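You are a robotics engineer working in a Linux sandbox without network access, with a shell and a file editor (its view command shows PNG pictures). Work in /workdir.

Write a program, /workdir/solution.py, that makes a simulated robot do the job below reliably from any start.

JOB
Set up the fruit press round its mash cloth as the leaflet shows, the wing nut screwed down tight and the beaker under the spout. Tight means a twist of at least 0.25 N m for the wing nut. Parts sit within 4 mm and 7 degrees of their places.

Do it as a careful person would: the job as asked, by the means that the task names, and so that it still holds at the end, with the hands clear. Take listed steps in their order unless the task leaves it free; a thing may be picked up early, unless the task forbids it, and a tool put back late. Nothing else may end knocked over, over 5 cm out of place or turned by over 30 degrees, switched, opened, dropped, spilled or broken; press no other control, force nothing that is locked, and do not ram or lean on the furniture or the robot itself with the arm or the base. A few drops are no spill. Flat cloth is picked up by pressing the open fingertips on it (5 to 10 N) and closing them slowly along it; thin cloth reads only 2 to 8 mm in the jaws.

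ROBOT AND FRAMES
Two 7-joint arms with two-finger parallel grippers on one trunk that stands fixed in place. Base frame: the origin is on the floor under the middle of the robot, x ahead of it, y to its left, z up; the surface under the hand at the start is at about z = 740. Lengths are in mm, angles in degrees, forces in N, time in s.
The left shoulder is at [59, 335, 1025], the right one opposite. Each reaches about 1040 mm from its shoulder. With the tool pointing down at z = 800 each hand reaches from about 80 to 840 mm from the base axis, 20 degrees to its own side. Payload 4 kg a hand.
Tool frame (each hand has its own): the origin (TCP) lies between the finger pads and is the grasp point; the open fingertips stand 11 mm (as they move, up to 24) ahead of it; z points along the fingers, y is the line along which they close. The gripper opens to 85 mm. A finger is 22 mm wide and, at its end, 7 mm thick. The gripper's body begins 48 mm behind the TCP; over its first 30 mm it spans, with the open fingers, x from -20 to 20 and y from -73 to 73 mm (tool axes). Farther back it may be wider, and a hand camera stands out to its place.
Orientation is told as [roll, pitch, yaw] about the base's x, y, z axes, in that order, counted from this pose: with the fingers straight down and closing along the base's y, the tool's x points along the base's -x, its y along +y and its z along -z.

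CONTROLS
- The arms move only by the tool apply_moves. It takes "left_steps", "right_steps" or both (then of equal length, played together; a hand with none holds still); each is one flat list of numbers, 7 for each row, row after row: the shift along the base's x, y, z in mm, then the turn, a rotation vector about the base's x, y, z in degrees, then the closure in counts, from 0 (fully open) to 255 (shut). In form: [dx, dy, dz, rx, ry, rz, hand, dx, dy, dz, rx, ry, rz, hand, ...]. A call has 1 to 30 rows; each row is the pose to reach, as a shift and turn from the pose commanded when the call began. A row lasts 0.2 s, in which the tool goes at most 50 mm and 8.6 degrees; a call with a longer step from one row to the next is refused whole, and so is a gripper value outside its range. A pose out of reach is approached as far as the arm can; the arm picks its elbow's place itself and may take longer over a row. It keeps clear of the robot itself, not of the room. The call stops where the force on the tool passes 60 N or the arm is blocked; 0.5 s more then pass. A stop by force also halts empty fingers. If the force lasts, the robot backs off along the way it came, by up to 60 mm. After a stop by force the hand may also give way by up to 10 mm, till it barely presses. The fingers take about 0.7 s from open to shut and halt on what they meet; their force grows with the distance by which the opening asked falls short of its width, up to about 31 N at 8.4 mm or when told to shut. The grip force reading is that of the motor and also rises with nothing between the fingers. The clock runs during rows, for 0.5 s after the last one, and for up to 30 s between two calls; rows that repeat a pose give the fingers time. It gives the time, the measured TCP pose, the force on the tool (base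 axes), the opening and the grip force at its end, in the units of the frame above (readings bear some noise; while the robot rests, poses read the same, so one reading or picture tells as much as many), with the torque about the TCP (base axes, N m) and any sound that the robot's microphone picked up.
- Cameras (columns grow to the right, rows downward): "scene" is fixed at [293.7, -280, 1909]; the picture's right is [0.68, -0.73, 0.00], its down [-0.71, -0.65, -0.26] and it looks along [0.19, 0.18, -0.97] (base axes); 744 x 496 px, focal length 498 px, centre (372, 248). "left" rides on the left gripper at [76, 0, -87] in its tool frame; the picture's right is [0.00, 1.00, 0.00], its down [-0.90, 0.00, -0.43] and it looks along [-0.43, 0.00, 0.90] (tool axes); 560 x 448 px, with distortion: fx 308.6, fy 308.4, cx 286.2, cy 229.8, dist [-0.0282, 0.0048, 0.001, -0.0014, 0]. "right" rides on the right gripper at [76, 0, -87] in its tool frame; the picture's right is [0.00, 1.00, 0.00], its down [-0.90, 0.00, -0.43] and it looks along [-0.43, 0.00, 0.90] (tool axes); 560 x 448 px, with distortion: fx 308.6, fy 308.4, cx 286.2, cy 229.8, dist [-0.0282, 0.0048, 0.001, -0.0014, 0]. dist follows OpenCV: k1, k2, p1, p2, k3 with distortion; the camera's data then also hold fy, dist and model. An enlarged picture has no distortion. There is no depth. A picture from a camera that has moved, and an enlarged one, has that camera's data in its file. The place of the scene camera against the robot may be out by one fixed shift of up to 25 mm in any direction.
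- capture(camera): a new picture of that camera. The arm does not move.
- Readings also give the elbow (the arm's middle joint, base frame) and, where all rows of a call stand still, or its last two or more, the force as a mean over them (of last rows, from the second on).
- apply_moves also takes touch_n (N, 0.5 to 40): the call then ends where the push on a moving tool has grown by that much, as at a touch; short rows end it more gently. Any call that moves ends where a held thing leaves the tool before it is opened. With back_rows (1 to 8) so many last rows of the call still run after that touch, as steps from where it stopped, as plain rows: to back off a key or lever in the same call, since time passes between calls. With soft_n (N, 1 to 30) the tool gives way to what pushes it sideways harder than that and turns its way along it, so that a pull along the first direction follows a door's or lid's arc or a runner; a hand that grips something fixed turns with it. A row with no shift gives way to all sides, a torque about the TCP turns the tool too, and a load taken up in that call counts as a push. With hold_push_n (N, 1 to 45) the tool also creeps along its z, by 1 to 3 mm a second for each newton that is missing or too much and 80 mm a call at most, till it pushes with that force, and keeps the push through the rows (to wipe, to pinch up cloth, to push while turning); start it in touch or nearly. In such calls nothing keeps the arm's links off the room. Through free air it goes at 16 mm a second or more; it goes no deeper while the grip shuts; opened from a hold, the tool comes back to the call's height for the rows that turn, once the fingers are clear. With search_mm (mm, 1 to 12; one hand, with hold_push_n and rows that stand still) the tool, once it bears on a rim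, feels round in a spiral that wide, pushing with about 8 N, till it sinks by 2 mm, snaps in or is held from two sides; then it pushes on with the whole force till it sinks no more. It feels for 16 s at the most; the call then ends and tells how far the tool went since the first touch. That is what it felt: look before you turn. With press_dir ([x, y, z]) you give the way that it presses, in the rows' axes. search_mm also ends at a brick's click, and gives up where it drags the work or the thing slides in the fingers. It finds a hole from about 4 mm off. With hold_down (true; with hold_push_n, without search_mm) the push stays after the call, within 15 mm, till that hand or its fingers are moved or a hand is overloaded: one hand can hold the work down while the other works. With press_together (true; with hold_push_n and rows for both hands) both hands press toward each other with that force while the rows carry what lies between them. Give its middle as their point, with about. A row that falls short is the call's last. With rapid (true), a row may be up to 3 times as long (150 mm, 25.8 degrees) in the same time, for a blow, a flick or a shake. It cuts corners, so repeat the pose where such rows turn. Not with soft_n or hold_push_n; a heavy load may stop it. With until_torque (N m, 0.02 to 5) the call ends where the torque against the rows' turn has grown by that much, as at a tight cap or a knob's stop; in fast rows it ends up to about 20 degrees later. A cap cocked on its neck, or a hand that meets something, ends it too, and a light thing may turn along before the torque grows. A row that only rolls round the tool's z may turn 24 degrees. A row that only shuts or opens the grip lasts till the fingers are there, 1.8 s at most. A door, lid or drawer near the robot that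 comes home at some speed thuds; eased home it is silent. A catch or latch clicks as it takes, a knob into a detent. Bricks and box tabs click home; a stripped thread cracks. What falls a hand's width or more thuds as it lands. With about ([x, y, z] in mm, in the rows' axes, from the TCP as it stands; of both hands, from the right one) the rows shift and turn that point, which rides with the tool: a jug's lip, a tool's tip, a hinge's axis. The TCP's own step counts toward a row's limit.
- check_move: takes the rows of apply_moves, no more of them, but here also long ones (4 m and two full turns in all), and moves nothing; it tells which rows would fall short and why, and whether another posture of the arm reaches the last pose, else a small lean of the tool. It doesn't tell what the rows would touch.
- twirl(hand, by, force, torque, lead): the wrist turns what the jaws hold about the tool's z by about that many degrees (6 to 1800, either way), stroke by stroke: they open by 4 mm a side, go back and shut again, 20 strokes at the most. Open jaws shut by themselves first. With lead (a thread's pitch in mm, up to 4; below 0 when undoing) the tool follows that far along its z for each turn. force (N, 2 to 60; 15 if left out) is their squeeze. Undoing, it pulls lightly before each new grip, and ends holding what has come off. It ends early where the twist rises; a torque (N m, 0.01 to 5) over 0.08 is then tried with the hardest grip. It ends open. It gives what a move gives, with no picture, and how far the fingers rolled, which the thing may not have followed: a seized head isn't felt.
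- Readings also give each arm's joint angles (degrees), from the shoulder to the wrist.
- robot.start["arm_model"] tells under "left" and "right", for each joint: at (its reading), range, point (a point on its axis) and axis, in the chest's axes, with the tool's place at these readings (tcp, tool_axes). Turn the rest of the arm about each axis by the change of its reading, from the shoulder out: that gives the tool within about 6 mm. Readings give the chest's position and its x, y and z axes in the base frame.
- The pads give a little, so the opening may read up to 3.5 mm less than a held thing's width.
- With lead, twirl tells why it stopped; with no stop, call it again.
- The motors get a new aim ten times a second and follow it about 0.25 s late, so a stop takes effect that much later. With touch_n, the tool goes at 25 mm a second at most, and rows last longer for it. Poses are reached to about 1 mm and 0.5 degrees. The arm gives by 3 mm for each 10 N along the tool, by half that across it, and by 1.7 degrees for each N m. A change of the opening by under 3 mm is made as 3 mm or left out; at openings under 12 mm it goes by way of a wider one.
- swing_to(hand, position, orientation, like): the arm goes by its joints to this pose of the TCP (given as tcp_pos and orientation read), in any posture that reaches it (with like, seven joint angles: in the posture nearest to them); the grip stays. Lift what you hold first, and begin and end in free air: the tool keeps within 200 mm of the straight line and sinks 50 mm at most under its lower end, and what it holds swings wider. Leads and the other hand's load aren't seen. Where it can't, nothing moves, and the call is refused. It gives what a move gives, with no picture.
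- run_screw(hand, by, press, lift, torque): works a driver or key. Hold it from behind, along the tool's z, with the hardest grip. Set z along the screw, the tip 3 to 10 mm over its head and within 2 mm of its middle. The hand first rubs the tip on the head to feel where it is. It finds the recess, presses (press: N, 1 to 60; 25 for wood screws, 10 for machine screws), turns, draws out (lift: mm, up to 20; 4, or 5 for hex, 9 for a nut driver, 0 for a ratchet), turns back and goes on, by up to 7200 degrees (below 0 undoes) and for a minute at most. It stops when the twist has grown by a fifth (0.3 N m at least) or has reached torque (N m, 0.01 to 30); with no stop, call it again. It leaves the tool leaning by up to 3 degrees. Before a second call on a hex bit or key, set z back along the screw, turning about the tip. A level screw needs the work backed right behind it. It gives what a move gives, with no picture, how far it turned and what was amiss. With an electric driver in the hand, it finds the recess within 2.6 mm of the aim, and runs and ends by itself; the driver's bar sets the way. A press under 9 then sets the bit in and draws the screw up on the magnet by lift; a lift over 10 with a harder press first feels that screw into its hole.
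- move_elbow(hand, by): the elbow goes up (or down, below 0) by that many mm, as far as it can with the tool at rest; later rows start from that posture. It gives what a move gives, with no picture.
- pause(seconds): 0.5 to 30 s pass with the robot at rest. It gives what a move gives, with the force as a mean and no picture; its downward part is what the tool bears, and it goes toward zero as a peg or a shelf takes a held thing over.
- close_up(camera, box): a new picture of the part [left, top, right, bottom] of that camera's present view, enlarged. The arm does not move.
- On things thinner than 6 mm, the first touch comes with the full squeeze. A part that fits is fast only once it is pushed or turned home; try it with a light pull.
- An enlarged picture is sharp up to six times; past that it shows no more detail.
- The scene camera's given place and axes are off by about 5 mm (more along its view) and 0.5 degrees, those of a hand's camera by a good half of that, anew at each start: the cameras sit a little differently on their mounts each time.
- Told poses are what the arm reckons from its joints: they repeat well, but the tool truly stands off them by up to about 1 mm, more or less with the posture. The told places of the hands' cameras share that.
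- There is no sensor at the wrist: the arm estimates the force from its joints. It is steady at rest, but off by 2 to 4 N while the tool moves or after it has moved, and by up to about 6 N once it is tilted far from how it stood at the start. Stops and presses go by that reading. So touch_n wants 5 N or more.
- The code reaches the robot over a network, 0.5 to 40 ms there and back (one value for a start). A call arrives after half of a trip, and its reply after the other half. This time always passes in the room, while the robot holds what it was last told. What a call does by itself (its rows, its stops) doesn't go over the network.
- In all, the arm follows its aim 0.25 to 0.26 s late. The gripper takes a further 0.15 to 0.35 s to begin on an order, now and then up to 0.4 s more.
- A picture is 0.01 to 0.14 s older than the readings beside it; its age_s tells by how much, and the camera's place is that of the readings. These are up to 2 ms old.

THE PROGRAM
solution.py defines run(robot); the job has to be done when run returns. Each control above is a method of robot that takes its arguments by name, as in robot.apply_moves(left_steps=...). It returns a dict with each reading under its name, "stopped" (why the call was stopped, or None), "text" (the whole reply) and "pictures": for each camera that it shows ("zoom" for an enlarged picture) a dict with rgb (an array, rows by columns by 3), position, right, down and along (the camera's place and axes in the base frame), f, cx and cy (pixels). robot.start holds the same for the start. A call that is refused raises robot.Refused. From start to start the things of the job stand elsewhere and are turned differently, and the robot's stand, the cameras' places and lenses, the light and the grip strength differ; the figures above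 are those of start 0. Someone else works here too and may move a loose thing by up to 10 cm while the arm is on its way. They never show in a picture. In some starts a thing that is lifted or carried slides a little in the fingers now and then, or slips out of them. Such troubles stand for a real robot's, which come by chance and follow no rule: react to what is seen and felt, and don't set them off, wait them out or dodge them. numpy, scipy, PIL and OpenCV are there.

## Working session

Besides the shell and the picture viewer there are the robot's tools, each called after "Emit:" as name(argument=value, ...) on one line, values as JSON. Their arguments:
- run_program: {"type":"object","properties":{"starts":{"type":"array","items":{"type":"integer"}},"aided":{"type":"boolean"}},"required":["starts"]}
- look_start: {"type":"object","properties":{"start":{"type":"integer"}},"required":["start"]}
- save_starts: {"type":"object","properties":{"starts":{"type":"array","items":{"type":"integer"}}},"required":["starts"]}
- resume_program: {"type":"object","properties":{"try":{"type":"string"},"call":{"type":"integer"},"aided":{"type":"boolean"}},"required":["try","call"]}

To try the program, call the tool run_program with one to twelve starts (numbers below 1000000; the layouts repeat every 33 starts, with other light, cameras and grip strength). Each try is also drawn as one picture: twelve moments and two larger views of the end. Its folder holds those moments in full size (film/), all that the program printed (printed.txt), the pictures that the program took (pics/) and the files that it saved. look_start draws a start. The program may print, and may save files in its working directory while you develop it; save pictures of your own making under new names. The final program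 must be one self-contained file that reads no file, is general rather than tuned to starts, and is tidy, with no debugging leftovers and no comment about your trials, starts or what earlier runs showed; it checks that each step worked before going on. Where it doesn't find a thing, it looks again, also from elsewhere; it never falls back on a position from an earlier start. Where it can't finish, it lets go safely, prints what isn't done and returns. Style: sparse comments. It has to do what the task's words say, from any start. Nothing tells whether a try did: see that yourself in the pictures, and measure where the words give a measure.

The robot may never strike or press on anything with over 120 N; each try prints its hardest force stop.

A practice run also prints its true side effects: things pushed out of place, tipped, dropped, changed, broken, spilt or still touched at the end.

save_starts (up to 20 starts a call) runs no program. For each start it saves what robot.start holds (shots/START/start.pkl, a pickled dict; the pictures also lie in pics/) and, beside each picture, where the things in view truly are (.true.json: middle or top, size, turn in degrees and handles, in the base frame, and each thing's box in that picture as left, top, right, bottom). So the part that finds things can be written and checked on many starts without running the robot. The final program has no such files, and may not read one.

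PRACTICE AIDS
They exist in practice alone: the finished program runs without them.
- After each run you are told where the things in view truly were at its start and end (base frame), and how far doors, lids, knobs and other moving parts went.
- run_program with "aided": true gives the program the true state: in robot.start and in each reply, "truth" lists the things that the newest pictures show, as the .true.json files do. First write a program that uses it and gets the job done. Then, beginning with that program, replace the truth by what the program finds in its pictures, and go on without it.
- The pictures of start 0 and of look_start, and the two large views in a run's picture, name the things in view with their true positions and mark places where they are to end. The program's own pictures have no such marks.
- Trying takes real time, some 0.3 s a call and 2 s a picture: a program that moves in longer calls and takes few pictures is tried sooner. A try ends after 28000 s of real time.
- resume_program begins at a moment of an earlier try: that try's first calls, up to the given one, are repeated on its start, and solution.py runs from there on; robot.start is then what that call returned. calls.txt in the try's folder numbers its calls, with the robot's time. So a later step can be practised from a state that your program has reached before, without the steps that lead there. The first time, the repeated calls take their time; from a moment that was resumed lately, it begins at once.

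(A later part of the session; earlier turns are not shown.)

```bash
cd /workdir; sed -n 251,400p src/35_fit.py; cat src/45_places.py src/50_rig.py
```

```text
def stray_points(views, kind, screens, near):
    """Points at which the kind's colour shows though no known thing accounts for it, the likeliest first."""
    seen = []
    for view in views:
        for pixel, _, area in view.blobs(kind.paints[0], view.clear_of(screens, kind.paints)):
            low = view.at_height(pixel, TABLE + 10)
            if 0.5 * kind.least_area < area / view.scale(low) ** 2 < 8 * kind.shape.radius ** 2:
                seen.append((view.eye, view.ray(pixel), low))
    eyes, rays, lows = np.reshape(seen, (-1, 3, 3)).transpose(1, 0, 2)
    pairs = [[i, j] for i, j in itertools.combinations(range(len(seen)), 2) if (eyes[i] != eyes[j]).any()]
    points = list(filter(within_bounds, [*lows, *(crossing(eyes[k], rays[k], lows[k[0]]) for k in pairs)]))

    def support(point):
        misses = np.linalg.norm(np.cross(point - eyes, rays), axis=1) / (0.3 * kind.shape.radius + 2)
        return np.exp(-misses ** 2).sum() - np.linalg.norm((point - near)[:2]) / 300 - (point[2] - TABLE) / 250

    apart = []
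    for point in sorted(points, key=support, reverse=True):
        if all(np.linalg.norm((point - other)[:2]) > kind.shape.radius + 25 for other in apart):
            apart.append(point)
    return apart


def orientations(kind):
    for slope in np.arange(0, 181, 22.5):
        count = max(1, round(16 * np.sin(np.radians(slope))))
        for yaw, spin in itertools.product(np.arange(count) * 360 / count, np.arange(0, kind.period, 22.5)):
            yield turn(z=yaw) @ turn(x=slope) @ turn(z=spin)


def stray_poses(views, kind, point, screens):
    """Poses near this point, turned any way, whose outlines suit the colours in the views."""
    patches = [Patch(view, kind, view.clear_of(screens, kind.paints), view.project(point), view.scale(point),
                     kind.shape.radius * view.scale(point)) for view in views]

    def placed(middle, orientation):
        scores, pixels = zip(*(patch.match(centred(kind, middle, orientation)) for patch in patches))
        eyes, rays = [view.eye for view in views], [view.ray(pixel) for view, pixel in zip(views, pixels)]
        middle = crossing(eyes, rays, middle)
        miss = np.linalg.norm(np.cross(middle - eyes, rays), axis=1).mean()
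        return np.mean(scores) - miss / kind.shape.radius, middle, orientation

    starts = []
    for found in sorted((placed(point, T) for T in orientations(kind)), key=lambda found: -found[0]):
        if len(starts) < 12 and not any(alike(kind, found[2], other[2], np.inf, 35) for other in starts):
            starts.append(found)
    for found in starts:
        for angle in (12, 8, 5, 3):
            steps = angle * np.r_[np.zeros((1, 3)), np.eye(3), -np.eye(3)]
            found = max((placed(found[1], turn(*step) @ found[2]) for step in steps), key=lambda found: found[0])
        yield centred(kind, *found[1:])


def gap_under(thing, known):
    points = apply(thing.pose, thing.shape.points)
    gaps = [other.shape.distance(apply(inverse(other.pose), points)).min() for other in known]
    return min(points[:, 2].min() - TABLE, *gaps)


def squared(thing, known):
    """A copy of a thing with its steepest axis upright, let down on what is under it."""
    axis = thing.pose[:3, np.abs(thing.pose[2, :3]).argmax()]
    righting = np.degrees(np.arccos(min(abs(axis[2]), 1))) * unit(np.cross(axis * np.sign(axis[2]), UP))
    pivot = shift(*apply(thing.pose, thing.kind.marks.mean(0)))
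    copy = Thing(thing.kind, nudge(pivot, [0, 0, 0, *righting]) @ thing.pose)
    gap = gap_under(copy, known)
    copy.pose = raised(copy.pose, -gap * (abs(gap) < 6))
    return copy


def find_stray(views, kind, point, known, likely):
    """A list with the thing of this kind that lies near this point, any way up or in one of the likely poses."""
    screens, whole = screens_of(known), [view for view in views if not view.enlarged]

    def scored(thing, spread, favour):
        edges = settle(views, thing, screens, spread, 2)
        free = kind is STAPLE or not any(overlap(thing, other) for other in known)
        return favour * free * edges * merit(whole, thing, screens, edges), thing

    def at_rest(thing):
        for reach in (0.06 * kind.shape.radius + 0.5, 2):
            settle(views, thing, screens, ANYHOW, reach)
        square = squared(thing, known)
        aslant = np.linalg.norm(difference(thing.pose, square.pose)[3:]) > 4
        return [scored(*option) for option in [(square, ON_TABLE, 1.2)] + [(thing, ANYHOW, 1.0)] * int(aslant)
                if -5 < gap_under(option[0], known) < 4]

    options = [scored(Thing(kind, pose), ON_TABLE, 1.2) for pose in likely]
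    options += [option for pose in stray_poses(whole, kind, point, screens) for option in at_rest(Thing(kind, pose))]
    for _, rough in sorted(options, key=lambda option: -option[0])[:4]:
        thing = Thing(kind, rough.pose)
        sweep_table(views, thing, screens, 0.3 * kind.shape.radius, 30, 0.04 * kind.shape.radius)
        options += at_rest(thing)
    options = [(score * (1 if thing.toppled else 1.3), thing) for score, thing in options
               if score > 0.5 * kind.least_score]
    found = [thing for _, thing in sorted(options, key=lambda option: -option[0])[:1]]
    for thing in found:
        thing.pose = min((thing.pose @ same for same in likenesses(kind)), key=tilt)
    return found


def find_leaflet(views, known):
    """The leaflet, by the foot of its sheet in a plan of the table pieced together from the views."""
    grid = np.moveaxis(np.mgrid[620:1120:4, -800:800:4, TABLE:TABLE + 1][..., 0], 0, -1)
    total, count = np.zeros(grid.shape[:2]), 0.5
    for view in views:
        pixels = view.project(grid)
        free = view.read(view.clear_of(screens_of(known)), pixels) * view.inside(pixels)
        total, count = total + free * (2 * view.read(view.colours["paper"], pixels) - 1), count + free
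    plan = (total / count).astype(np.float32)
    pattern = np.zeros((61, 141), np.float32)
    pattern[24:36, 9:132] = -1
    pattern[30:36, 17:124] = 1
    found = []
    for yaw in range(-30, 31, 2):
        turned = cv2.warpAffine(pattern, cv2.getRotationMatrix2D((70, 30), yaw, 1), pattern.shape[::-1])
        scores = cv2.filter2D(plan, -1, turned, borderType=cv2.BORDER_CONSTANT)
        place = grid[np.unravel_index(scores.argmax(), scores.shape)]
        found.append((scores.max(), shift(*place) @ turn(z=yaw)))
    leaflet = Thing(LEAFLET, max(found, key=lambda entry: entry[0])[1])
    fit = settle(views, leaflet, screens_of(known), reach=7)
    note(f"  leaflet {leaflet.pose[:2, 3].round()} {heading(leaflet.pose):.0f} {max(f[0] for f in found):.0f} e{fit:.2f}")  # dev
    return [leaflet] if fit > 0.3 else []


def alike(kind, a, b, distance=10, angle=12):
    middle = shift(*kind.shape.middle)
    steps = [difference(a @ same @ middle, b @ middle) for same in likenesses(kind)]
    return any(np.linalg.norm(s[:3]) < distance and np.linalg.norm(s[3:]) < angle for s in steps)


def overlap(a, b):
    return any((y.shape.distance(apply(inverse(y.pose) @ x.pose, x.shape.points)) < -1).mean() > 0.04
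               for x, y in ((a, b), (b, a))) or a.kind is b.kind and alike(a.kind, a.pose, b.pose)


# ---------------------------------------------------------------- the leaflet's places, in the base's frame

class Place:
    """A part's pose in the press, its possible ways there through the air, and its way on while it slides in."""

    def __init__(self, name, kind, pose, ways_in, entry=((0, 0, 0),)):
        self.name, self.kind, self.pose = name, kind, pose
        self.ways_in, self.entry = np.array(ways_in, float), np.array(entry, float)

    def spots(self, press):
        turns = [turn(z=yaw) for yaw in range(0, 360, 15)] if self.kind is NUT else likenesses(self.kind)
        poses, axes = press.pose @ self.pose @ np.array(turns), press.pose[:3, :3].T
        return [Spot(poses, way_in @ axes, self.entry @ axes, self, press) for way_in in self.ways_in]


def pair(name, kind, pose, ways_in, entry=((0, 0, 0),)):
    """Two places opposite each other."""
    return [Place(name, kind, T @ pose, apply(T, ways_in), apply(T, entry)) for T in (turn(z=0), turn(z=180))]


LAYER = CLOTH_TOP + BATTEN_TOP - 6
NUT_SEAT = LAYER + 54
STEPS = [
    pair("basket half", BASKET, shift(z=TRAY_FLOOR), [[(out + 4, 0, 50), (out, 0, 22), (2.5, 0, 19)] for out in (30, 12)],
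         [(2.5, 0, 9), (0.5, 0, 4), (0.3, 0, 0)]),
    pair("staple", STAPLE, shift(0, LUG_HOLE[1], TRAY_FLOOR + LUG_TOP), [[(0, out, 55), (0, 0, 27)] for out in (8, 0)]),
    pair("half board", BOARD, shift(z=CLOTH_TOP), [[(out + 3, 0, 47), (out, 0, 30), (0.3, 0, 27)] for out in (25, 12)],
         [(0.3, 0, 20), (1.2, 0, 16), (1.2, 0, 7), (0.5, 0, 2)]),
    pair("lower block", BLOCK, shift(0, NOTCH, LAYER), [[(0, out, 35), (0, 0, 11)] for out in (16, 4)]),
    pair("upper block", BLOCK, shift(NOTCH, 0, LAYER + 14) @ turn(z=90), [[(out, 0, 35), (0, 0, 11)] for out in (16, 4)]),
    [Place("pressure plate", PLATE, shift(z=LAYER + 34), [[(0, 0, 62), (0, 0, 47)]])],
    [Place("wing nut", NUT, shift(z=SPINDLE_TOP - 12.5), [[(0, 0, 33), (0, 0, 18)]])],
    [Place("beaker", BEAKER, shift(*BEAKER_SPOT),
           [[(x, y, 32), (x, y, 6), (0, 0, 5)] for x, y in ((0, -19), (36, -4), (-36, -4))])]]


def misfit(place, pose):
    """How far, in mm and degrees, a part with this pose in the base's frame is from its place."""
    middle = shift(*place.kind.shape.middle)
    steps = np.array([difference(place.pose @ same @ middle, pose @ middle) for same in likenesses(place.kind)])
    if place.kind in (PLATE, NUT, BEAKER):
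        steps = np.array([[*steps[0, :3], tilt(pose), 0, 0]])
    if place.kind is NUT:
        steps[:, 2] -= steps[:, 2].clip(NUT_SEAT - place.pose[2, 3], 0)
    return min(np.linalg.norm(steps.reshape(-1, 2, 3), axis=2), key=sum)


# ---------------------------------------------------------------- the robot's controls

TURNS_COUNT = np.array([1, 1, 1, 3, 3, 3])  # a degree weighs as much as 3 mm


class Setback(Exception):
    """Something did not go as meant; the step is begun afresh."""


class Misfit(Setback):
    """A part has been tried in its place in vain."""


class Arm:
    """One arm with its gripper and camera."""

    def __init__(self, rig, name):
        self.rig, self.name, self.side = rig, name, SIDES[name]
        self.camera = Camera()
        self.closure = 0
        self.aim = self.pose
        self.load = self.hold = self.grip = self.view = None
        self.parked = False

    def reading(self, what):
        return self.rig.readings[f"{self.name}_{what}"]

    @property
    def pose(self):
        pose = shift(*self.reading("tcp_pos"))
        pose[:3, :3] = Rotation.from_euler("xyz", self.reading("orientation"), degrees=True).as_matrix() @ DOWNWARD
        return pose

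    @property
    def gap(self):
        return self.reading("finger_gap")

    @property
    def holding(self):
        return self.load is not None and self.gap > self.grip.width - 3.5

    force = property(lambda self: np.array(self.reading("force")))  # dev

    @property
    def course(self):
        return to_course(self.side, self.pose, self.reading("joint angles")[6])

    def rows(self, poses):
        rows, last = [], np.zeros(3)
        for pose in poses:
            step = difference(self.aim, pose)
            other = step[3:] - 360 * unit(step[3:])
            last = min(step[3:], other, key=lambda r: np.linalg.norm(r - last))
            rows += [*step[:3], *last, self.closure]
        return {f"{self.name}_steps": [round(float(v), 3) for v in rows]}

    def play(self, poses, **options):
        """Runs through the poses, one a row; tells why it ended early, or None."""
        for first in range(0, len(poses), 30):
            chunk = poses[first:first + 30]
            reply = self.rig.call("apply_moves", **self.rows(chunk), **options)
            trouble = reply["stopped"] or ("out of reach" if "out of reach" in reply["text"] else None)
            self.aim = self.halted_on([self.aim] + list(chunk), trouble) if trouble else chunk[-1]
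            if trouble and "left the tool" in trouble and self.load is None:
                return self.play(self.still_ahead(poses[first:]), **options)
            if trouble:
                return trouble
        return None

    def still_ahead(self, poses):
        return poses[int(np.argmin([np.linalg.norm(difference(self.aim, pose) * TURNS_COUNT) for pose in poses])):]

    def feel(self, poses, force):
        """Like play, but ends at a touch; as the force reading may jump in free air, a touch has to come twice."""
        last = np.full(3, np.inf)
        while True:
            trouble = self.play(poses, touch_n=force)
            if not trouble or "as much as was asked" not in trouble or np.linalg.norm(self.pose[:3, 3] - last) < 3:
                return trouble
            last, poses = self.pose[:3, 3], self.still_ahead(poses)

    def take_bearing(self):
        """In free air the tool is on average where it was sent, so the readings correct the reckoned aim."""
        lag = difference(self.aim, self.pose)
        self.aim = moved(self.aim, lag * (0.3 if (np.abs(lag) < [1.6, 1.6, 1.6, 1, 1, 1]).all() else 0.8))

    @property
    def wound_up(self):
        _, lift, twist = self.reading("joint angles")[:3]
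        return abs(twist) > 105 or abs(twist) > 50 and lift < 3

    def lift_elbow(self):
        """The routes are planned for an elbow that is up."""
        sag = posture(self.side, self.pose)[4][2] - self.reading("elbow")[2]
        if sag > 25 and not self.wound_up:
            self.rig.call("move_elbow", hand=self.name, by=float(sag))
            note("elbow", round(sag), self.reading("joint angles"), difference(self.aim, self.pose), self.rig.readings["clock"])  # dev

    def ease_joints(self):
        """Frees an arm that has run into the ends of its joints."""
        last_joint = self.reading("joint angles")[6]
        if abs(last_joint) > 168:
            self.glide(self.aim @ turn(z=-25 * self.side * np.sign(last_joint)), 10)
        self.rig.call("move_elbow", hand=self.name, by=150.0)

    def unwind(self):
        """Swings into the plain posture for the present pose."""
        _, roll, bend, spin, _ = posture(self.side, self.pose)
        like = [-self.side * bearing(self.side, self.pose[:3, 3]), 25, 0, 85, roll, bend, spin]
        self.rig.call("swing_to", hand=self.name, position=self.reading("tcp_pos"),
                      orientation=self.reading("orientation"), like=[float(angle) for angle in like])
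        note("unwind", self.reading("joint angles"), difference(self.aim, self.pose), self.rig.readings["clock"])  # dev
        self.aim = self.pose

    def halted_on(self, poses, trouble):
        """After a stop the commanded pose lies on the line of the row in which it came."""
        row = re.search(r"row (\d+)", trouble)
        if row and 0 < int(row[1]) < len(poses):
            weights = TURNS_COUNT ** 2
            for k in range(int(row[1]), 0, -1):
                line = difference(poses[k - 1], poses[k])
                if line @ line > 0.01:
                    share = (difference(poses[k - 1], self.pose) * weights) @ line / ((line * weights) @ line)
                    aim = moved(poses[k - 1], share * line)
                    return aim if np.abs(difference(aim, self.pose)).max() < 3 else self.pose
        return self.pose

    def paced(self, courses, speed):
        """Rows through these courses that start and end gently."""
        poses = []
        for a, b in zip(courses, courses[1:]):
            fine = from_course(self.side, np.linspace(a, b, 9))
            steps = np.array([difference(p, q) for p, q in zip(fine, fine[1:])])
            count = 8 * max(np.linalg.norm(steps[:, :3], axis=1).max() / speed,
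                            np.linalg.norm(steps[:, 3:], axis=1).max() / min(8.0, speed / 3))
            pace = np.minimum(np.arange(1, np.ceil(count) + 3), np.arange(np.ceil(count) + 2, 0, -1)).clip(0, 3)
            while pace.sum() < 3 * count:
                pace = np.insert(pace, len(pace) // 2, min(3, pace.max() + 1))
            share = np.cumsum(pace) / pace.sum()
            poses += list(from_course(self.side, a + share[:, None] * (b - a)))
        return poses

    def glide(self, goal, speed, touch=None):
        """A short straight move; speed in mm a row."""
        step = difference(self.aim, goal)
        count = int(np.ceil(max(np.linalg.norm(step[:3]) / speed, np.linalg.norm(step[3:]) / 6, 1)))
        poses = [moved(self.aim, step * (i + 1) / count) for i in range(count)] + [goal]
        return self.feel(poses, touch) if touch else self.play(poses)

    def ask_gap(self, gap):
        """The opening that goes with the next rows."""
        self.closure = int(np.clip(round((OPEN - gap) / 0.334), 0, 255))

    def set_gap(self, gap):
        self.ask_gap(gap)
        return self.play([self.aim] * 2)

    def look(self, at=None, radius=0.0):
        """A picture of the hand's camera; enlarged round a ball if one is given."""
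        if at is None:
            picture = self.rig.robot.capture(camera=self.name)["pictures"][self.name]
        else:
            whole = self.view
            size = np.clip(2 * radius * whole.scale(at), 120, whole.height) * np.array([1.25, 1])
            corner = np.clip(whole.project(at) - size / 2, 0, [whole.width, whole.height] - size)
            box = [int(v) for v in np.r_[corner, corner + size]]
            picture = self.rig.robot.close_up(camera=self.name, box=box)["pictures"]["zoom"]
        view = View(picture, self.camera, at is not None)
        self.camera.tool_offsets.append(inverse(view.told) @ self.pose)
        view.tool = view.told @ self.camera.tool
        view.screens.append((gripper_shape(round(self.gap)), view.tool, 1.5))
        if at is None:
            self.view = view
        return view


class Rig:
    def __init__(self, robot):
        self.robot = robot
        self.readings = robot.start
        self.arms = [Arm(self, name) for name in SIDES]

    def call(self, control, **arguments):
        try:
            self.readings = getattr(self.robot, control)(**arguments)
        except self.robot.Refused as refusal:
            raise Setback(f"{control} was refused: {refusal}") from refusal
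        return self.readings
```

```bash
cd /workdir; cat src/40_plan.py
```

```text
# ---------------------------------------------------------------- grips

class Grip:
    """A way to pinch a part: the tool's pose in the part's frame."""

    def __init__(self, pose, width, cost):
        self.pose, self.width, self.cost = pose, width, cost


def pinches(frame, width, face, anchors, cost=0.0, widest=None, by_corner=False):
    """Grips that close along the frame's y on a face (x0, x1, z0, z1), leaning every way about that line.

    With widest, the pads cover no more than that of the face's top edge, evenly about its middle.
    With by_corner, a corner of the pads reaches to the anchor, as it must for a part that lies flat.
    """
    x0, x1, z0, z1 = face
    spots = np.stack(np.meshgrid(np.linspace(x0, x1, 25), [0.0], np.linspace(z0, z1, 11)), -1).reshape(-1, 3)
    pad = np.mgrid[-11:11.1:0.5, 0:1, -37:0.1:0.5].reshape(3, -1).T
    area = (x1 - x0) * (z1 - z0)
    leans, bites = (range(24, 91, 6), [0]) if by_corner else (range(-176, 180, 8), (-1, 2, 5, 8))
    for (x, z), lean, bite in itertools.product(anchors, leans, bites):
        tip = shift(x, 0, z) @ turn(y=lean) @ turn(y=180) @ shift(-11 * by_corner, 0, bite)
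        if widest:
            covered = apply(tip, pad)
            covered = covered[covered[:, 2] < z1, 0]
            if not len(covered) or np.ptp(covered) > widest or abs(lean) > 70:
                continue
            tip = shift(-(covered.min() + covered.max()) / 2) @ tip
        local = apply(inverse(tip), spots)
        held = ((np.abs(local[:, 0]) < 11) & (local[:, 2] < 0) & (local[:, 2] > -37)).mean() * area / min(area, 280)
        for flip in (0, 180) if held > (0.18 if by_corner else 0.35) else ():
            yield Grip(frame @ tip @ turn(z=flip) @ shift(z=-fingertip(width)), width,
                       cost + 3 * max(1 - held, 0) ** 2 + abs(x) / 90)


@functools.lru_cache(maxsize=None)
def grips_of(kind, toppled):
    """The usual grips, and with toppled also those that turn a part over."""
    across, along = turn(z=90), (0, 12, -12, 22, -22, 29, -29)

    def stave(k):
        return turn(z=25.2 * k) @ shift(59.9) @ across

    usual = {
        BASKET: [(stave(k), 7, (-10, 10, 70, 92), [(0, 83), (0, 91)], 0.25 * k * k, 29) for k in range(-2, 3)],
        BOARD: [(shift(NOTCH) @ across, 14, (-40, 40, 12, 25), [(x, 19) for x in along])],
        BLOCK: [(np.eye(4), 14, (-40, 40, 1.5, 18.5), [(x, 11) for x in along]),
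                (across, 80, (-7, 7, 0, 20), [(0, 10)], 2.5)],
        PLATE: [(np.eye(4), 30, (-1, 1, 9, 20), [(0, 13)])],
        NUT: [(turn(z=yaw), 27.2, (-1, 1, 2, 18), [(0, 9)], abs(yaw) / 35) for yaw in (0, 25, -25)],
        STAPLE: [(across, 30, (-3, 3, 3, 16), [(0, 9)]), (np.eye(4), 6, (-15, 15, 4, 16), [(0, 10)], 0.8)],
        BEAKER: [(np.eye(4), 50, (-1, 1, 26, 49), [(0, 33), (6, 33), (-6, 33)]),
                 (shift(y=22.4), 7, (-8, 8, 36, 52), [(0, 42)], 2.0, 29)]}
    turning = {
        BASKET: [(stave(3 * k), 7, (-10, 10, 28, 68), [(4 * k, 48)]) for k in (1, -1)]
        + [(stave(2.1 * k), 8.5, (-15, 15, 70, 92), [(0, z) for z in (83, 85, 88)], 0.5, 33) for k in (1, -1)]
        + [(shift(10, 78 * k, LUG_TOP - 5.4) @ ON_EDGE, 10.8, (-8, 8, -6, 6), [(-2, 0), (2, 0)], 1.0) for k in (1, -1)],
        BLOCK: [(across, 80, (-7, 7, 0, 20), [(-5, z) for z in (9, 13, 17, 21)], 0, None, True)],
        NUT: [(shift(z=9) @ ON_EDGE, 18, (-8, 8, -13, 13), [(0, 0)]),
              (across, 79, (-4, 4, 24.5, 27), [(0, 25.7)]),
              (across, 79, (-4, 4, 24.5, 27), [(-0.5, 25.7), (-2, 25.7), (-2, 33)], 0, None, True)],
        STAPLE: [(end @ across, 30, (-3, 3, 0, 16), [(-1.5, z) for z in (7, 9, 11, 13, 19)], 0, None, True)
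                 for end in (np.eye(4), shift(z=16) @ turn(x=180))]
        + [(shift(z=-3) @ ON_EDGE, 38, (-12, 12, -2, 2), [(0, 0.5)], 1.0)],
        BEAKER: [(across, 50, (-1, 1, 8, 44), [(0, 26)])]}
    families = usual[kind] + (turning.get(kind, []) if toppled else [])
    return [grip for family in families for grip in pinches(*family)]


# ---------------------------------------------------------------- clearance and routes

ROOMY = 20.0


def clearance(side, poses, balls, things):
    """For each tool pose, how far the balls it carries and the forearm stay from the things and the table."""
    poses = np.asarray(poses)
    points = balls[:, :3] @ poses[:, :3, :3].transpose(0, 2, 1) + poses[:, None, :3, 3]
    wrist = poses[:, :3, 3] - HAND_LENGTH * poses[:, :3, 2]
    forearm = np.linspace(wrist, posture(side, poses)[4], 7, axis=1)
    points, radii = np.concatenate([points, forearm], 1), np.r_[balls[:, 3], np.full(7, 52.0)]
    x, y, z = np.moveaxis(points, 2, 0).astype(np.float32)
    gaps = np.minimum((z - radii).min(1) - TABLE, ROOMY)
    reach = (radii + ROOMY).astype(np.float32)
    for thing in things:
        corners = apply(thing.pose, thing.shape.corners).astype(np.float32)
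        low, high = corners.min(0), corners.max(0)
        which, ball = np.nonzero((z < high[2] + reach) & (x > low[0] - reach) & (x < high[0] + reach)
                                 & (y > low[1] - reach) & (y < high[1] + reach))
        if len(which):
            distances = thing.shape.distance(apply(inverse(thing.pose), points[which, ball]))
            np.minimum.at(gaps, which, distances - radii[ball] - (10 if thing.kind is LEAFLET else 0))
    return gaps


def hand_balls(gap, load=None, in_hand=None):
    balls = gripper_balls(round(min(gap, OPEN)))
    if load is None:
        return balls
    points = apply(in_hand, load.points[::max(1, len(load.points) // 250)])
    return np.r_[balls, np.c_[points, np.zeros(len(points))]]


def within_reach(side, course):
    """This course, drawn in toward the shoulder until the arm reaches it."""
    course = course.copy()
    inward = unit(SHOULDER[:2] * [1, side] - course[:2])
    while posture(side, from_course(side, course))[0][0] > 705 and course[0] > 300:
        course[:2] += 8 * inward
    return course


def headroom(poses, balls, dome):
    """How far the balls are above the height for travel, which rises to a wide dome over the press if one is given."""
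    points = balls[:, :3] @ poses[:, :3, :3].transpose(0, 2, 1) + poses[:, None, :3, 3]
    away = np.inf if dome is None else np.linalg.norm(points[..., :2] - dome, axis=2) - balls[:, 3]
    return (points[..., 2] - balls[:, 3] - TABLE - np.interp(away, (125, 195, 250), (255, 185, 100))).min(1)


def plan_route(side, start, goal, balls, things, dome, rng):
    """Courses from start to goal that keep in reach, clear of the things and well above the table."""
    ends = from_course(side, [start, goal])
    end_gaps, end_strain = clearance(side, ends, balls, things), strain(side, ends, True).max()
    end_room = headroom(ends, balls, dome)

    def length(a, b):
        return np.abs((b - a) * [1, 1, 1, 1.5, 2, 2]).max(-1)

    @functools.lru_cache(maxsize=None)
    def passable(i, j):
        poses = from_course(side, np.linspace(stops[i], stops[j], int(length(stops[i], stops[j]) / 12) + 2))
        if strain(side, poses, True).max() > max(1, end_strain + 0.02):
            return False
        away = poses[:, None, :3, 3] - ends[:, :3, 3]
        room = (end_room - 12 + 0.8 * np.linalg.norm(away[..., :2], axis=2)).min(1)
        if (headroom(poses, balls, dome) < np.minimum(room, 0)).any():
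            return False
        need = np.minimum((end_gaps - 1.5 + 0.06 * np.linalg.norm(away, axis=2)).min(1), 18)
        return all((clearance(side, poses[k::4], balls, things) >= need[k::4]).all() for k in range(min(4, len(poses))))

    def above(course, z):
        return within_reach(side, np.r_[course[:2], max(course[2], z), course[3:]])

    def somewhere():
        share = rng.choice([0, 1, rng.uniform()])
        course = start + share * (goal - start) + rng.normal(0, [1, 1, 0, 0.2, 0.08, 0.08]) * rng.uniform(0, 150)
        course[3] = np.clip(course[3], min(start[3], goal[3], 70), max(start[3], goal[3], 290))
        course[4:] *= rng.choice([1, rng.uniform()])
        return above(course, rng.uniform(850, 1180))

    stops = [start, goal] + [above(course, z) for z in range(860, 1150, 35) for course in (start, goal)]
    for extra in (0, 40, 160):
        stops += [somewhere() for _ in range(extra)]
        costs = length(np.array(stops)[:, None], np.array(stops)) + 60
        blocked = [k for k in range(2, len(stops)) if not passable(k, k)]
        costs[blocked] = costs[:, blocked] = np.inf
        for _ in range(600):
            before = dijkstra(costs, indices=1, return_predecessors=True)[1]
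            if before[0] < 0:
                break
            route = [0]
            while route[-1] != 1:
                route.append(int(before[route[-1]]))
            barred = next((leg for leg in zip(route, route[1:]) if not passable(*sorted(leg))), None)
            if barred is None:
                route = np.array(stops)[route]
                return route[np.r_[True, length(route[:-1], route[1:]) > 0.01]]
            costs[barred] = costs[barred[::-1]] = np.inf
    return None


# ---------------------------------------------------------------- choosing how to take a part and put it down

LIFT = 45.0
PUSH = 60.0
HANDY = np.array([480.0, 0.0])


class Spot:
    """Where a part is to be put: poses that will do, the way in as shifts in the base frame, and what bears it."""

    def __init__(self, poses, way_in, entry=((0, 0, 0),), place=None, support=None):
        self.on_support = inverse(support.pose) @ poses if support else np.asarray(poses)
        self.way_in = np.asarray(way_in, float)
        self.entry = np.r_[self.way_in[-1:], entry]
        self.place, self.support = place, support
        self.slack = 3.0 if support else 6.0

    @property
    def poses(self):
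        return self.support.pose @ self.on_support if self.support else self.on_support

    def at_height(self, z):
        """The shift on the last stretch of the way in, at this height above the seat."""
        return np.array([*(np.interp(z, self.entry[::-1, 2], self.entry[::-1, k]) for k in (0, 1)), z])


def awkwardness(side, poses, shifts):
    """A cost for tool poses, also when shifted so; infinite where the arm should not try."""
    worst = np.max([strain(side, shift(*s) @ poses) for s in [(0, 0, 0), *shifts]], axis=0)
    lean = np.degrees(np.arccos(np.clip(-poses[..., 2, 2], -1, 1)))
    sight = poses[..., 2, :3] @ unit(LENS)
    cost = 1.8 * worst ** 2 + 1.5 * ramp(worst, 0.9, 1) + (lean / 55) ** 2 + 2 * ramp(-sight, -0.8, -0.3)
    return np.where((worst < 1) & (lean < 70) & (side * poses[..., 1, 3] > -400), cost, np.inf)


def tightness(gap):
    return np.where(gap > 1.2, 1.2 * (1 - np.minimum(gap, 6) / 6) ** 2, np.inf)


def approach(side, tool, width, thing, others):
    """A cost for how tight it is to come round a part, the opening for that, and the direction to come from."""
    def room(way, gap, things):
        return clearance(side, [shift(*d * way) @ tool for d in (0, 12, 25, LIFT)], hand_balls(gap), things).min()

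    options = []
    for gap, extra in ((min(width + 18, OPEN), 0), (min(width + 9, OPEN), 0.4)):
        options.append((tightness(room(UP, gap, others + [thing])) + extra, gap, UP))
        if options[-1][0] > 1 and thing.toppled:
            least = min(room(UP, gap, others), room(-tool[:3, 2], gap, others + [thing]))
            options.append((tightness(least) + extra + 0.5, gap, -tool[:3, 2]))
    return min(options, key=lambda option: option[0])


def ways_out(tool):
    return [unit(UP - tool[:3, 2]), -tool[:3, 2], UP, unit(UP - 3 * tool[:3, 2] * [1, 1, 0])]


def way_out(side, tool, gap, things):
    """The shift that takes the open hand away from a part, and the least clearance on the way."""
    options = []
    for way in ways_out(tool):
        path = np.array([shift(*(d * way)) @ tool for d in (3, 7, 11, 15, 20, 25, 31, 42, 58)])
        if strain(side, path, True).max() < 1:
            gaps = clearance(side, path, hand_balls(gap), things)
            options.append((min(gaps.min(), 2.5) + 0.1 * np.minimum(gaps, 5).sum(), gaps.min(), 58 * way))
    return max(options, key=lambda option: option[0])[1:] if options else (-1.0, 58 * UP)


def put_cost(side, kind, grip, pose, spot, things):
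    tool = pose @ grip.pose
    corners = np.r_[spot.way_in, [[0, 0, 0]]]
    path = [shift(*s) @ tool for a, b in zip(corners, corners[1:]) for s in np.linspace(a, b, 3)]
    gap = clearance(side, path, hand_balls(grip.width), things).min()
    if gap > 1.2:
        gap = min(gap, 2.5 + way_out(side, tool, grip.width + 2 * spot.slack, things + [Thing(kind, pose)])[0],
                  clearance(side, [tool], hand_balls(grip.width + 2 * spot.slack), things)[0] + 1)
    return tightness(gap)


def best_goal(side, kind, grip, spot, things, bound=np.inf):
    """The cost of putting a part down with this grip, and the index of the best of the spot's poses."""
    return cheapest(awkwardness(side, spot.poses @ grip.pose, spot.way_in), bound,
                    lambda js: clearance(side, spot.poses[js] @ grip.pose,
                                         hand_balls(grip.width + 2 * spot.slack), things) + 1,
                    lambda j: put_cost(side, kind, grip, spot.poses[j], spot, things))


class Move:
    """A part, lying in the pose source, taken to a spot by one arm with one grip."""

    def __init__(self, cost, thing, side, grip, source, spot):
        self.cost, self.thing, self.side, self.grip, self.source, self.spot = cost, thing, side, grip, source, spot


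def choose_move(thing, spot, things, sides, bound=np.inf):
    """The best way to bring a thing to a spot in one go, or None; sides maps each arm's side to an extra cost."""
    grips = grips_of(thing.kind, thing.toppled or Thing(thing.kind, spot.poses[0]).toppled)
    poses = np.array([grip.pose for grip in grips])
    sources = thing.pose @ np.array(likenesses(thing.kind))
    others = [other for other in things if other is not thing]
    usable = np.flatnonzero(((spot.poses[:, None] @ poses)[..., 2, 2] < -0.3).any(0))
    queue = []
    for side, extra in sides.items():
        take = awkwardness(side, sources[:, None] @ poses[usable], [LIFT * UP])
        put = awkwardness(side, spot.poses[:, None] @ poses[usable], spot.way_in).min(0)
        for k in np.flatnonzero(np.isfinite(take.min(0) + put)):
            grip = grips[usable[k]]
            cost = extra + grip.cost + sum(1.5 for old in thing.bad_grips if np.abs(difference(old, grip.pose)).max() < 10)
            queue.append((cost + take[:, k].min() + put[k], cost, side, grip, take[:, k]))
    best = None
    for least, cost, side, grip, take in sorted(queue, key=lambda entry: entry[0]):
        if least >= bound:
            break
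        put, j = best_goal(side, thing.kind, grip, spot, others, bound - cost - take.min())
        if j is None:
            continue
        take, i = cheapest(take, bound - cost - put,
                           lambda js: clearance(side, sources[js] @ grip.pose, hand_balls(grip.width + 9), others),
                           lambda i: approach(side, sources[i] @ grip.pose, grip.width, thing, others)[0])
        if cost + put + take < bound:
            best = Move(cost + put + take, thing, side, grip, sources[i], spot)
            bound = best.cost - 0.1
    return best


def choose_way(thing, spots, things, sides, bound=np.inf):
    """The best move to any of these spots; the first is preferred."""
    best = None
    for spot in spots:
        best = choose_move(thing, spot, things, sides, min(bound, best.cost - 0.6 if best else np.inf)) or best
    return best


def cheapest(costs, bound, quick_gaps, full_cost):
    """The least sum under the bound of a known cost and one that is slow to find, and its index."""
    best = np.inf, None
    hopeful = np.flatnonzero(costs < bound)
    if len(hopeful):
        for least, index in sorted(zip(costs[hopeful] + tightness(quick_gaps(hopeful)), hopeful)):
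            if least >= min(bound, best[0] - 0.1):
                break
            best = min(best, (costs[index] + full_cost(index), index), key=lambda entry: entry[0])
    return best


def outline_of(things):
    """Opposite corners of a rectangle of table: that round all that stands on it, and a little to the sides."""
    corners = np.concatenate([apply(thing.pose, thing.shape.corners) for thing in things])
    feet = corners[corners[:, 2] < TABLE + 5, :2]
    return np.array([feet.min(0) - [0, 60], feet.max(0) + [0, 60]])


def overhang(table, points):
    """How far each point is outside the table's known outline."""
    return np.maximum(table[0] - points[..., :2], points[..., :2] - table[1]).max(-1)


def free_places(thing, things, table, count):
    """Places on the table, well apart, with room for this thing; the handiest first."""
    grid = np.mgrid[430:790:15, -570:571:15].reshape(2, -1).T
    taken = np.concatenate([apply(other.pose, other.shape.points[::3]) for other in things if other is not thing])
    size = np.linalg.norm((thing.shape.corners - thing.shape.middle)[:, :2], axis=1).max()
    room = np.where(overhang(table, grid) < -20 - size / 2, cKDTree(taken[:, :2]).query(grid)[0] - size, 0)
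    costs = np.linalg.norm(grid - HANDY, axis=1) / 300 + 2 * (1 - ramp(room, 0, 50))
    places = []
    for k in np.argsort(costs):
        if room[k] > 8 and len(places) < count and all(np.linalg.norm(grid[k] - place) > 90 for place in places):
            places.append(grid[k])
    return places


def choose_push(thing, things, table):
    """The arm, the pose of its shut fingers behind a part, and the shift that gives the part most room; or None."""
    others, points = [other for other in things if other is not thing], apply(thing.pose, thing.shape.points)
    firm = [other for other in others if other.place or other.kind not in (BLOCK, BOARD, PLATE, NUT)]
    foot = np.r_[thing.middle[:2], max(points[:, 2].min(), TABLE) + 3]
    poses = np.array([tool_pose(foot, yaw, lean) @ shift(11 * np.sign(lean), 0, -fingertip(0))
                      for yaw in range(0, 360, 20) for lean in range(-45, 46, 15)])

    def gaps(way, obstacles):
        return [min(other.shape.distance(apply(inverse(other.pose), points + d * way)).min() for other in obstacles)
                for d in (0, 6, 15, 30, 45, PUSH)]

    options = []
    for way in np.c_[arc(1, count=24), np.zeros(24)]:
        to_firm, to_all, goal = gaps(way, firm), gaps(way, others), foot + PUSH * way
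        if min(to_firm) > min(to_firm[0], 0) - 1 and overhang(table, goal) < max(overhang(table, foot), -35):
            worth = min(to_all[-1], 30) / 15 - 2 * (min(to_all[1:]) < -1) - np.linalg.norm(goal[:2] - HANDY) / 60
            in_line = np.abs((points - foot) @ np.cross(way, UP)) < 15
            starts = shift(*(((points - foot) @ way)[in_line].min() - 17) * way) @ poses
            stroke = (PUSH + 8) * way
            for side in SIDES.values():
                room = [clearance(side, raised(starts, z), hand_balls(0), things) for z in (0, 20, LIFT)]
                room += [clearance(side, shift(*s * stroke) @ starts, hand_balls(0), firm) for s in (0.3, 0.6, 1)]
                costs = awkwardness(side, starts, [LIFT * UP, stroke]) + tightness(np.min(room, axis=0)) - worth
                options.append((costs.min(), side, starts[costs.argmin()], stroke))
    cost, *push = min(options, key=lambda option: option[0], default=[np.inf])
    return push if np.isfinite(cost) else None


def joined(spots):
    """A list with one spot that has the poses of all these, whose ways in are the same."""
    return [Spot(np.concatenate([spot.poses for spot in spots]), first.way_in, support=first.support)
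            for first in spots[:1]]


def choose_detour(thing, stops, spots, things, sides, bound=np.inf):
    """The first of two moves that bring a thing to one of the spots by way of one of the stops, or None."""
    best, others = None, [other for other in things if other is not thing]
    for stop in stops:
        waiting = Thing(thing.kind, stop.poses[0])
        second = choose_way(waiting, spots, others + [waiting], dict.fromkeys(sides, 0), bound - 0.3)
        first = second and choose_move(thing, stop, things, sides, bound - second.cost)
        if first:
            best, bound = first, first.cost + second.cost - 0.2
    return best
```

```bash
cd /workdir; cat src/60_scene.py
```

```text
# ---------------------------------------------------------------- getting about and knowing where things are

STEADY = np.array([2.0, 2.0, 0.3, 0.06, 0.06, 0.5])
SEATED = np.array([2.0, 2.0, 2.0, 3.0, 3.0, 3.0])
LEVEL = np.array([2.0, 2.0, 0.2, 0.2, 0.2, 3.0])
SLOT_DROP = 4.0  # a staple is let go this far above its block, to leave room for the fingers


class Workplace:
    """The two arms and what is known of the things on the table."""

    def __init__(self, robot):
        self.rig = Rig(robot)
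        self.arms = {arm.side: arm for arm in self.rig.arms}
        self.things = [Thing(UNSEEN, shift(z=TABLE))]
        self.rng = np.random.default_rng(0)
        self.focus = self.table = None

    def of_kind(self, kind):
        return [thing for thing in self.things if thing.kind is kind]

    @property
    def base(self):
        return self.of_kind(BASE)[0]

    @property
    def assembly(self):
        return [thing for thing in self.things if thing.kind is BASE or thing.place]

    @property
    def solid_things(self):
        return [thing for thing in self.things if thing.kind is not UNSEEN]

    def on_press(self, thing):
        x, y, _ = apply(inverse(self.base.pose) @ thing.pose, thing.shape.middle)
        return abs(x) < 115 and -165 < y < 110

    def slots(self):
        return [holder.pose @ shift(x, 0, 30.3) for holder in self.of_kind(HOLDER) for x in (-32, 32)]

    def free_slots(self):
        return [slot for slot in self.slots()
                if not any(alike(STAPLE, slot, staple.pose) for staple in self.of_kind(STAPLE))]

    def table_spots(self, thing, orientation, count):
        """Spots at which a part can wait turned like this: one for each of a few free places and each heading."""
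        poses = thing.shape.resting(orientation) @ np.array(likenesses(thing.kind))
        return [Spot(shift(*place, TABLE) @ turn(z=yaw) @ poses, [(0, 0, 40), (0, 0, 14)])
                for place in free_places(thing, self.things, self.table, count)
                for yaw in range(0, thing.kind.period if tilt(orientation) < 5 else 360, 30)]

    def stands(self, thing):
        """Spots at which a part can wait upright."""
        if thing.kind is not STAPLE:
            return self.table_spots(thing, np.eye(4), 5)
        return [Spot(raised(slot, SLOT_DROP) @ np.array(likenesses(STAPLE)), [(0, 0, 46), (0, 0, 23)], support=holder)
                for holder in self.of_kind(HOLDER) for slot in self.free_slots()]

    def beds(self, thing):
        """Spots at which a part can wait on its side."""
        return self.table_spots(thing, thing.kind.bed, 3)

    def park(self, arm):
        if not arm.parked:
            self.go(arm, tool_pose((400, 570 * arm.side, 1080), 140 * arm.side))
            arm.parked = True
        if arm.wound_up:
            arm.unwind()

    def travel(self, arm, pose):
        self.park(self.arms[-arm.side])
        if arm.wound_up:
            self.park(arm)
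        self.go(arm, pose)

    def go(self, arm, pose):
        balls = hand_balls(arm.gap, arm.load and arm.load.shape, arm.hold)
        obstacles = [thing for thing in self.things if thing is not arm.load]
        routes = (plan_route(arm.side, arm.course, to_course(arm.side, pose), balls, obstacles, dome, self.rng)
                  for dome in [base.pose[:2, 3] for base in self.of_kind(BASE)] + [None])
        route = next((route for route in routes if route is not None), None)
        if route is None:
            raise Setback("no clear way for the arm")
        arm.parked = False
        trouble = arm.play(arm.paced(route, 32 if arm.load else 45) + [pose])
        note(f"    go {arm.name} {arm.reading('joint angles')} {self.rig.readings['clock']}")  # dev
        if trouble == "out of reach":
            arm.ease_joints()
        if trouble:
            raise Setback(f"the arm was stopped: {trouble}")
        arm.lift_elbow()
        arm.take_bearing()

    def viewpoints(self, arm, target, distance, spin=180.0, slant=0.0):
        """Poses from which the hand can look at the target, those nearest this spin and slant first."""
        angles = np.array(list(itertools.product(range(0, 360, 15), range(45, 140, 9))))
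        poses = np.array([viewpoint(target, distance, *pair) for pair in angles])
        strains = strain(arm.side, poses)
        spins = 180 - arm.side * posture(arm.side, poses)[3]
        costs = np.abs(spins - spin) / 50 + np.abs(np.abs(angles[:, 1] - 90) - slant) / 15 + strains ** 2
        order = [k for k in np.argsort(costs) if strains[k] < 0.85 and arm.side * poses[k, 1, 3] > -330][:40]
        if not order:
            return []
        balls = hand_balls(OPEN, arm.load and arm.load.shape, arm.hold)
        gaps = clearance(arm.side, poses[order], balls, [thing for thing in self.things if thing is not arm.load])
        return poses[order][gaps >= ROOMY - 1]

    def look_at(self, arm, target, distance, spin=180.0, slant=0.0):
        """A list with a view of the target, empty if the arm cannot get one."""
        for pose in self.viewpoints(arm, np.asarray(target, float), distance, spin, slant)[:3]:
            try:
                self.travel(arm, pose)
            except Setback:
                arm.aim = arm.pose
                continue
            view = arm.look()
            if arm.load:
                view.screens.append((arm.load.shape, view.tool @ arm.hold, 2.0))
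            return [view]
        return []

    def table_views(self, variant=0):
        views = []
        for arm in self.arms.values():
            for x, y, spin in ((470, 440, 180), (750, 400, 130), (790, 110, 200), (470, 130, 250)):
                spin = 180 + arm.side * wrap(spin - 180 + 110 * variant, 280)
                views += self.look_at(arm, (x, arm.side * y, TABLE), 450, spin, 12 * (variant % 3))
        for view in views:
            view.learn_cast()
        return views

    def base_views(self, arms):
        return [view for arm in arms for spin in (100, 0, -100)
                for view in self.look_at(arm, self.base.pose[:3, 3] + 110 * UP, 330, 180 + arm.side * spin, 25)]

    def missing(self, kind):
        return kind.count - len(self.of_kind(kind))

    def colours_of(self, views, thing):
        whole = [view for view in views if not view.enlarged]
        return colour_fit(whole, thing.kind, thing.pose, screens_of(self.solid_things, thing))

    def fill_slots(self, views):
        for staple in (Thing(STAPLE, slot) for slot in self.free_slots()):
            if self.missing(STAPLE) and self.colours_of(views, staple)[0] > 0.15:
                self.things.append(staple)

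    def still_there(self, views, thing):
        if self.colours_of(views, thing)[1] < 0.5:
            return True
        least = thing.kind.least_score
        if thing.kind is STAPLE:
            return self.colours_of(views, thing)[0] > 0.7 * least
        fit = settle(views, thing, screens_of(self.things, thing))
        note(f"  still there? {thing.kind.name} e{fit:.2f} c{self.colours_of(views, thing)[0]:.2f}")  # dev
        return fit > 0.68 or fit > min(1.7 * least, 0.56) and fit * self.colours_of(views, thing)[0] > 0.7 * least

    def forget_moved(self, views):
        """Forgets the loose things that these views show to be gone."""
        for thing in list(self.things):
            if thing.kind in (STAPLE, *LOOSE) and not thing.place and not self.still_there(views, thing):
                note(f"gone: {thing.kind.name} {thing.pose[:3, 3]}")  # dev
                self.things.remove(thing)

    def seek(self, kind, views, near):
        """Looks closely at the likeliest places for a missing thing; tells whether it was found."""
        screens = screens_of(self.solid_things)
        for point in stray_points(views, kind, screens, near)[:3]:
            arm = max(self.rig.arms, key=lambda arm: arm.side * point[1] - 200 * arm.parked)
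            close = []
            for spin in (80, 180, 280):
                for view in self.look_at(arm, point, 180 + 1.5 * kind.shape.radius, spin, 25):
                    close += [view, arm.look(point, 45)] if kind is STAPLE else [view]
            whole = [view for view in close if not view.enlarged]
            points = [other for other in stray_points(whole, kind, screens, point)
                      if np.linalg.norm((other - point)[:2]) < 90]
            note(f"SEEK {kind.name} at {point} in {len(close)} views: {points[:2]}")  # dev
            likely = self.free_slots() if kind is STAPLE else []
            found = next(filter(None, (find_stray(close, kind, p, self.solid_things, likely) for p in points[:3])), [])
            sketch(close, found, "seek")  # dev
            if found:
                self.things += found
                note(f"FOUND {kind.name} {found[0].middle} {heading(found[0].pose):.0f} t{tilt(found[0].pose):.0f}")  # dev
                return True
        return False

    def refresh(self, views, near):
        """Brings the map of the loose things up to date; tells whether all of them are in it."""
        self.forget_moved(views)
        return all([all(self.seek(kind, views, near) for _ in range(self.missing(kind))) for kind in (*LOOSE, STAPLE)])

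    def fit_assembly(self, views, parts, motion, spread, reach):
        """How well these parts of the press fit the views after about this motion, and the motion found."""
        frame = motion @ self.base.pose @ shift(z=CLOTH_TOP)
        copies = [Thing(thing.kind, motion @ thing.pose) for thing in parts]
        change, fit = refine(views, copies, spread, screens_of([t for t in self.things if t not in parts]), frame, reach)
        step = difference(frame, change @ frame)
        note(f"  assembly {step} e{fit:.2f}")  # dev
        return fit, moved(frame, step * [1, 1, 0, 0, 0, 1]) @ inverse(frame) @ motion

    def check_assembly(self, views, but=None):
        """Lets the map follow any shift of the press over the table that these views show."""
        parts = [thing for thing in self.assembly if thing is not but]
        fit, motion = self.fit_assembly(views, parts, np.eye(4), STEADY, 2.5)
        if fit < 0.55:
            poses = [shift(x, y) @ self.base.pose @ turn(z=yaw)
                     for x, y, yaw in itertools.product((-75, 0, 75), (-75, 0, 75), range(-18, 19, 6))]
            loads = screens_of([arm.load for arm in self.rig.arms if arm.load])
            far = sweep([view for view in views if not view.enlarged], BASE.shape, poses, np.eye(3)[:2], 36, 4.0, loads)
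            far_fit, far_motion = self.fit_assembly(views, parts, far @ inverse(self.base.pose), ON_TABLE, 6)
            if far_fit > max(fit + 0.1, 0.5):
                note("PRESS MOVED", difference(self.base.pose, far_motion @ self.base.pose))  # dev
                fit, motion = far_fit, far_motion
        if fit < 0.25:
            raise Setback("the press is not where it was")
        for thing in self.assembly:
            thing.pose = motion @ thing.pose

    def inspect(self, views, thing, place):
        """Fits a part that should be in this place to the views; tells whether it is there."""
        screens, meant, options = screens_of(self.things, thing), thing.pose, []
        for thing.pose, spread, doubt in ((meant, LEVEL, 0), (meant, SEATED, 0.1 / len(views) ** 2)):
            options.append((settle(views, thing, screens, spread, 2.5) - doubt, thing.pose))
        fit, thing.pose = max(options, key=lambda option: option[0])
        distance, angle = misfit(place, inverse(self.base.pose) @ thing.pose)
        sketch(views, self.assembly + [thing], "verify")  # dev
        note(f"VERIFY {place.name} {distance:.1f} mm {angle:.1f} deg e{options[0][0]:.2f}/{options[1][0]:.2f}")  # dev
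        colours, shown = self.colours_of(views, thing)
        note(f"  colours {colours:.2f} {shown:.2f}")  # dev
        absent = thing.kind in (STAPLE, PLATE, BEAKER) and shown > 0.2 and colours < 0.2
        return fit > 0.4 and not absent and distance < 3.2 and angle < 5.5

    def look_again(self, arm, near, views, everywhere):
        """Looks round the place where something went wrong and, if need be, over the whole table."""
        views += [view for spin in (110, 250) for view in self.look_at(arm, np.r_[near[:2], TABLE], 380, spin, 18)]
        complete = self.refresh(views, near) and not everywhere
        for variant in range(2):
            complete = complete or self.refresh(self.table_views(variant + everywhere), near)

    def find_rest(self, views):
        if self.missing(LEAFLET):
            self.things += find_leaflet(views, self.solid_things)
        for kind in LOOSE:
            self.things += find(views, kind, self.missing(kind), self.solid_things)
        self.fill_slots(views)

    def find_base(self):
        """Finds the base and roughly how the cameras sit; looks anew if the views disagree on its place."""
        unseen = list(self.things)
        for variant in range(3):
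            self.things = list(unseen)
            for arm in self.rig.arms:
                arm.camera.mount = np.eye(4)
            views = self.table_views(variant)
            self.things += find(views, BASE, 1, [])
            if not self.missing(BASE):
                views += self.base_views(self.rig.arms[::-1])
                calibrate(views, [self.base], 18)
                fits = [settle([view], Thing(BASE, self.base.pose), [], STEADY, 2.5) for view in views
                        if len(view.visible(BASE.shape, self.base.pose)) > 60]
                note("base fits", np.array(fits))  # dev
                if min(fits, default=0) > 0.45:
                    break
        if self.missing(BASE):
            raise Setback("the press base is not in sight")
        return views

    def survey(self):
        """Finds everything and learns how the hand cameras sit."""
        views = self.find_base()
        self.find_rest(views)
        calibrate(views, [thing for thing in self.solid_things if thing.kind not in (LEAFLET, STAPLE)])
        for variant in range(3):
            if any(self.missing(kind) for kind in (LEAFLET, STAPLE, *LOOSE)):
                self.find_rest(self.table_views(variant) if variant else views)
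        self.things = self.solid_things
        self.table = outline_of(self.things)
        for arm in self.arms.values():  # dev
            note(arm.name, difference(np.eye(4), arm.camera.mount))  # dev
        for thing in self.things:  # dev
            note(thing.kind.name, thing.pose[:3, 3].round(1), round(heading(thing.pose), 1), round(tilt(thing.pose), 2))  # dev
```

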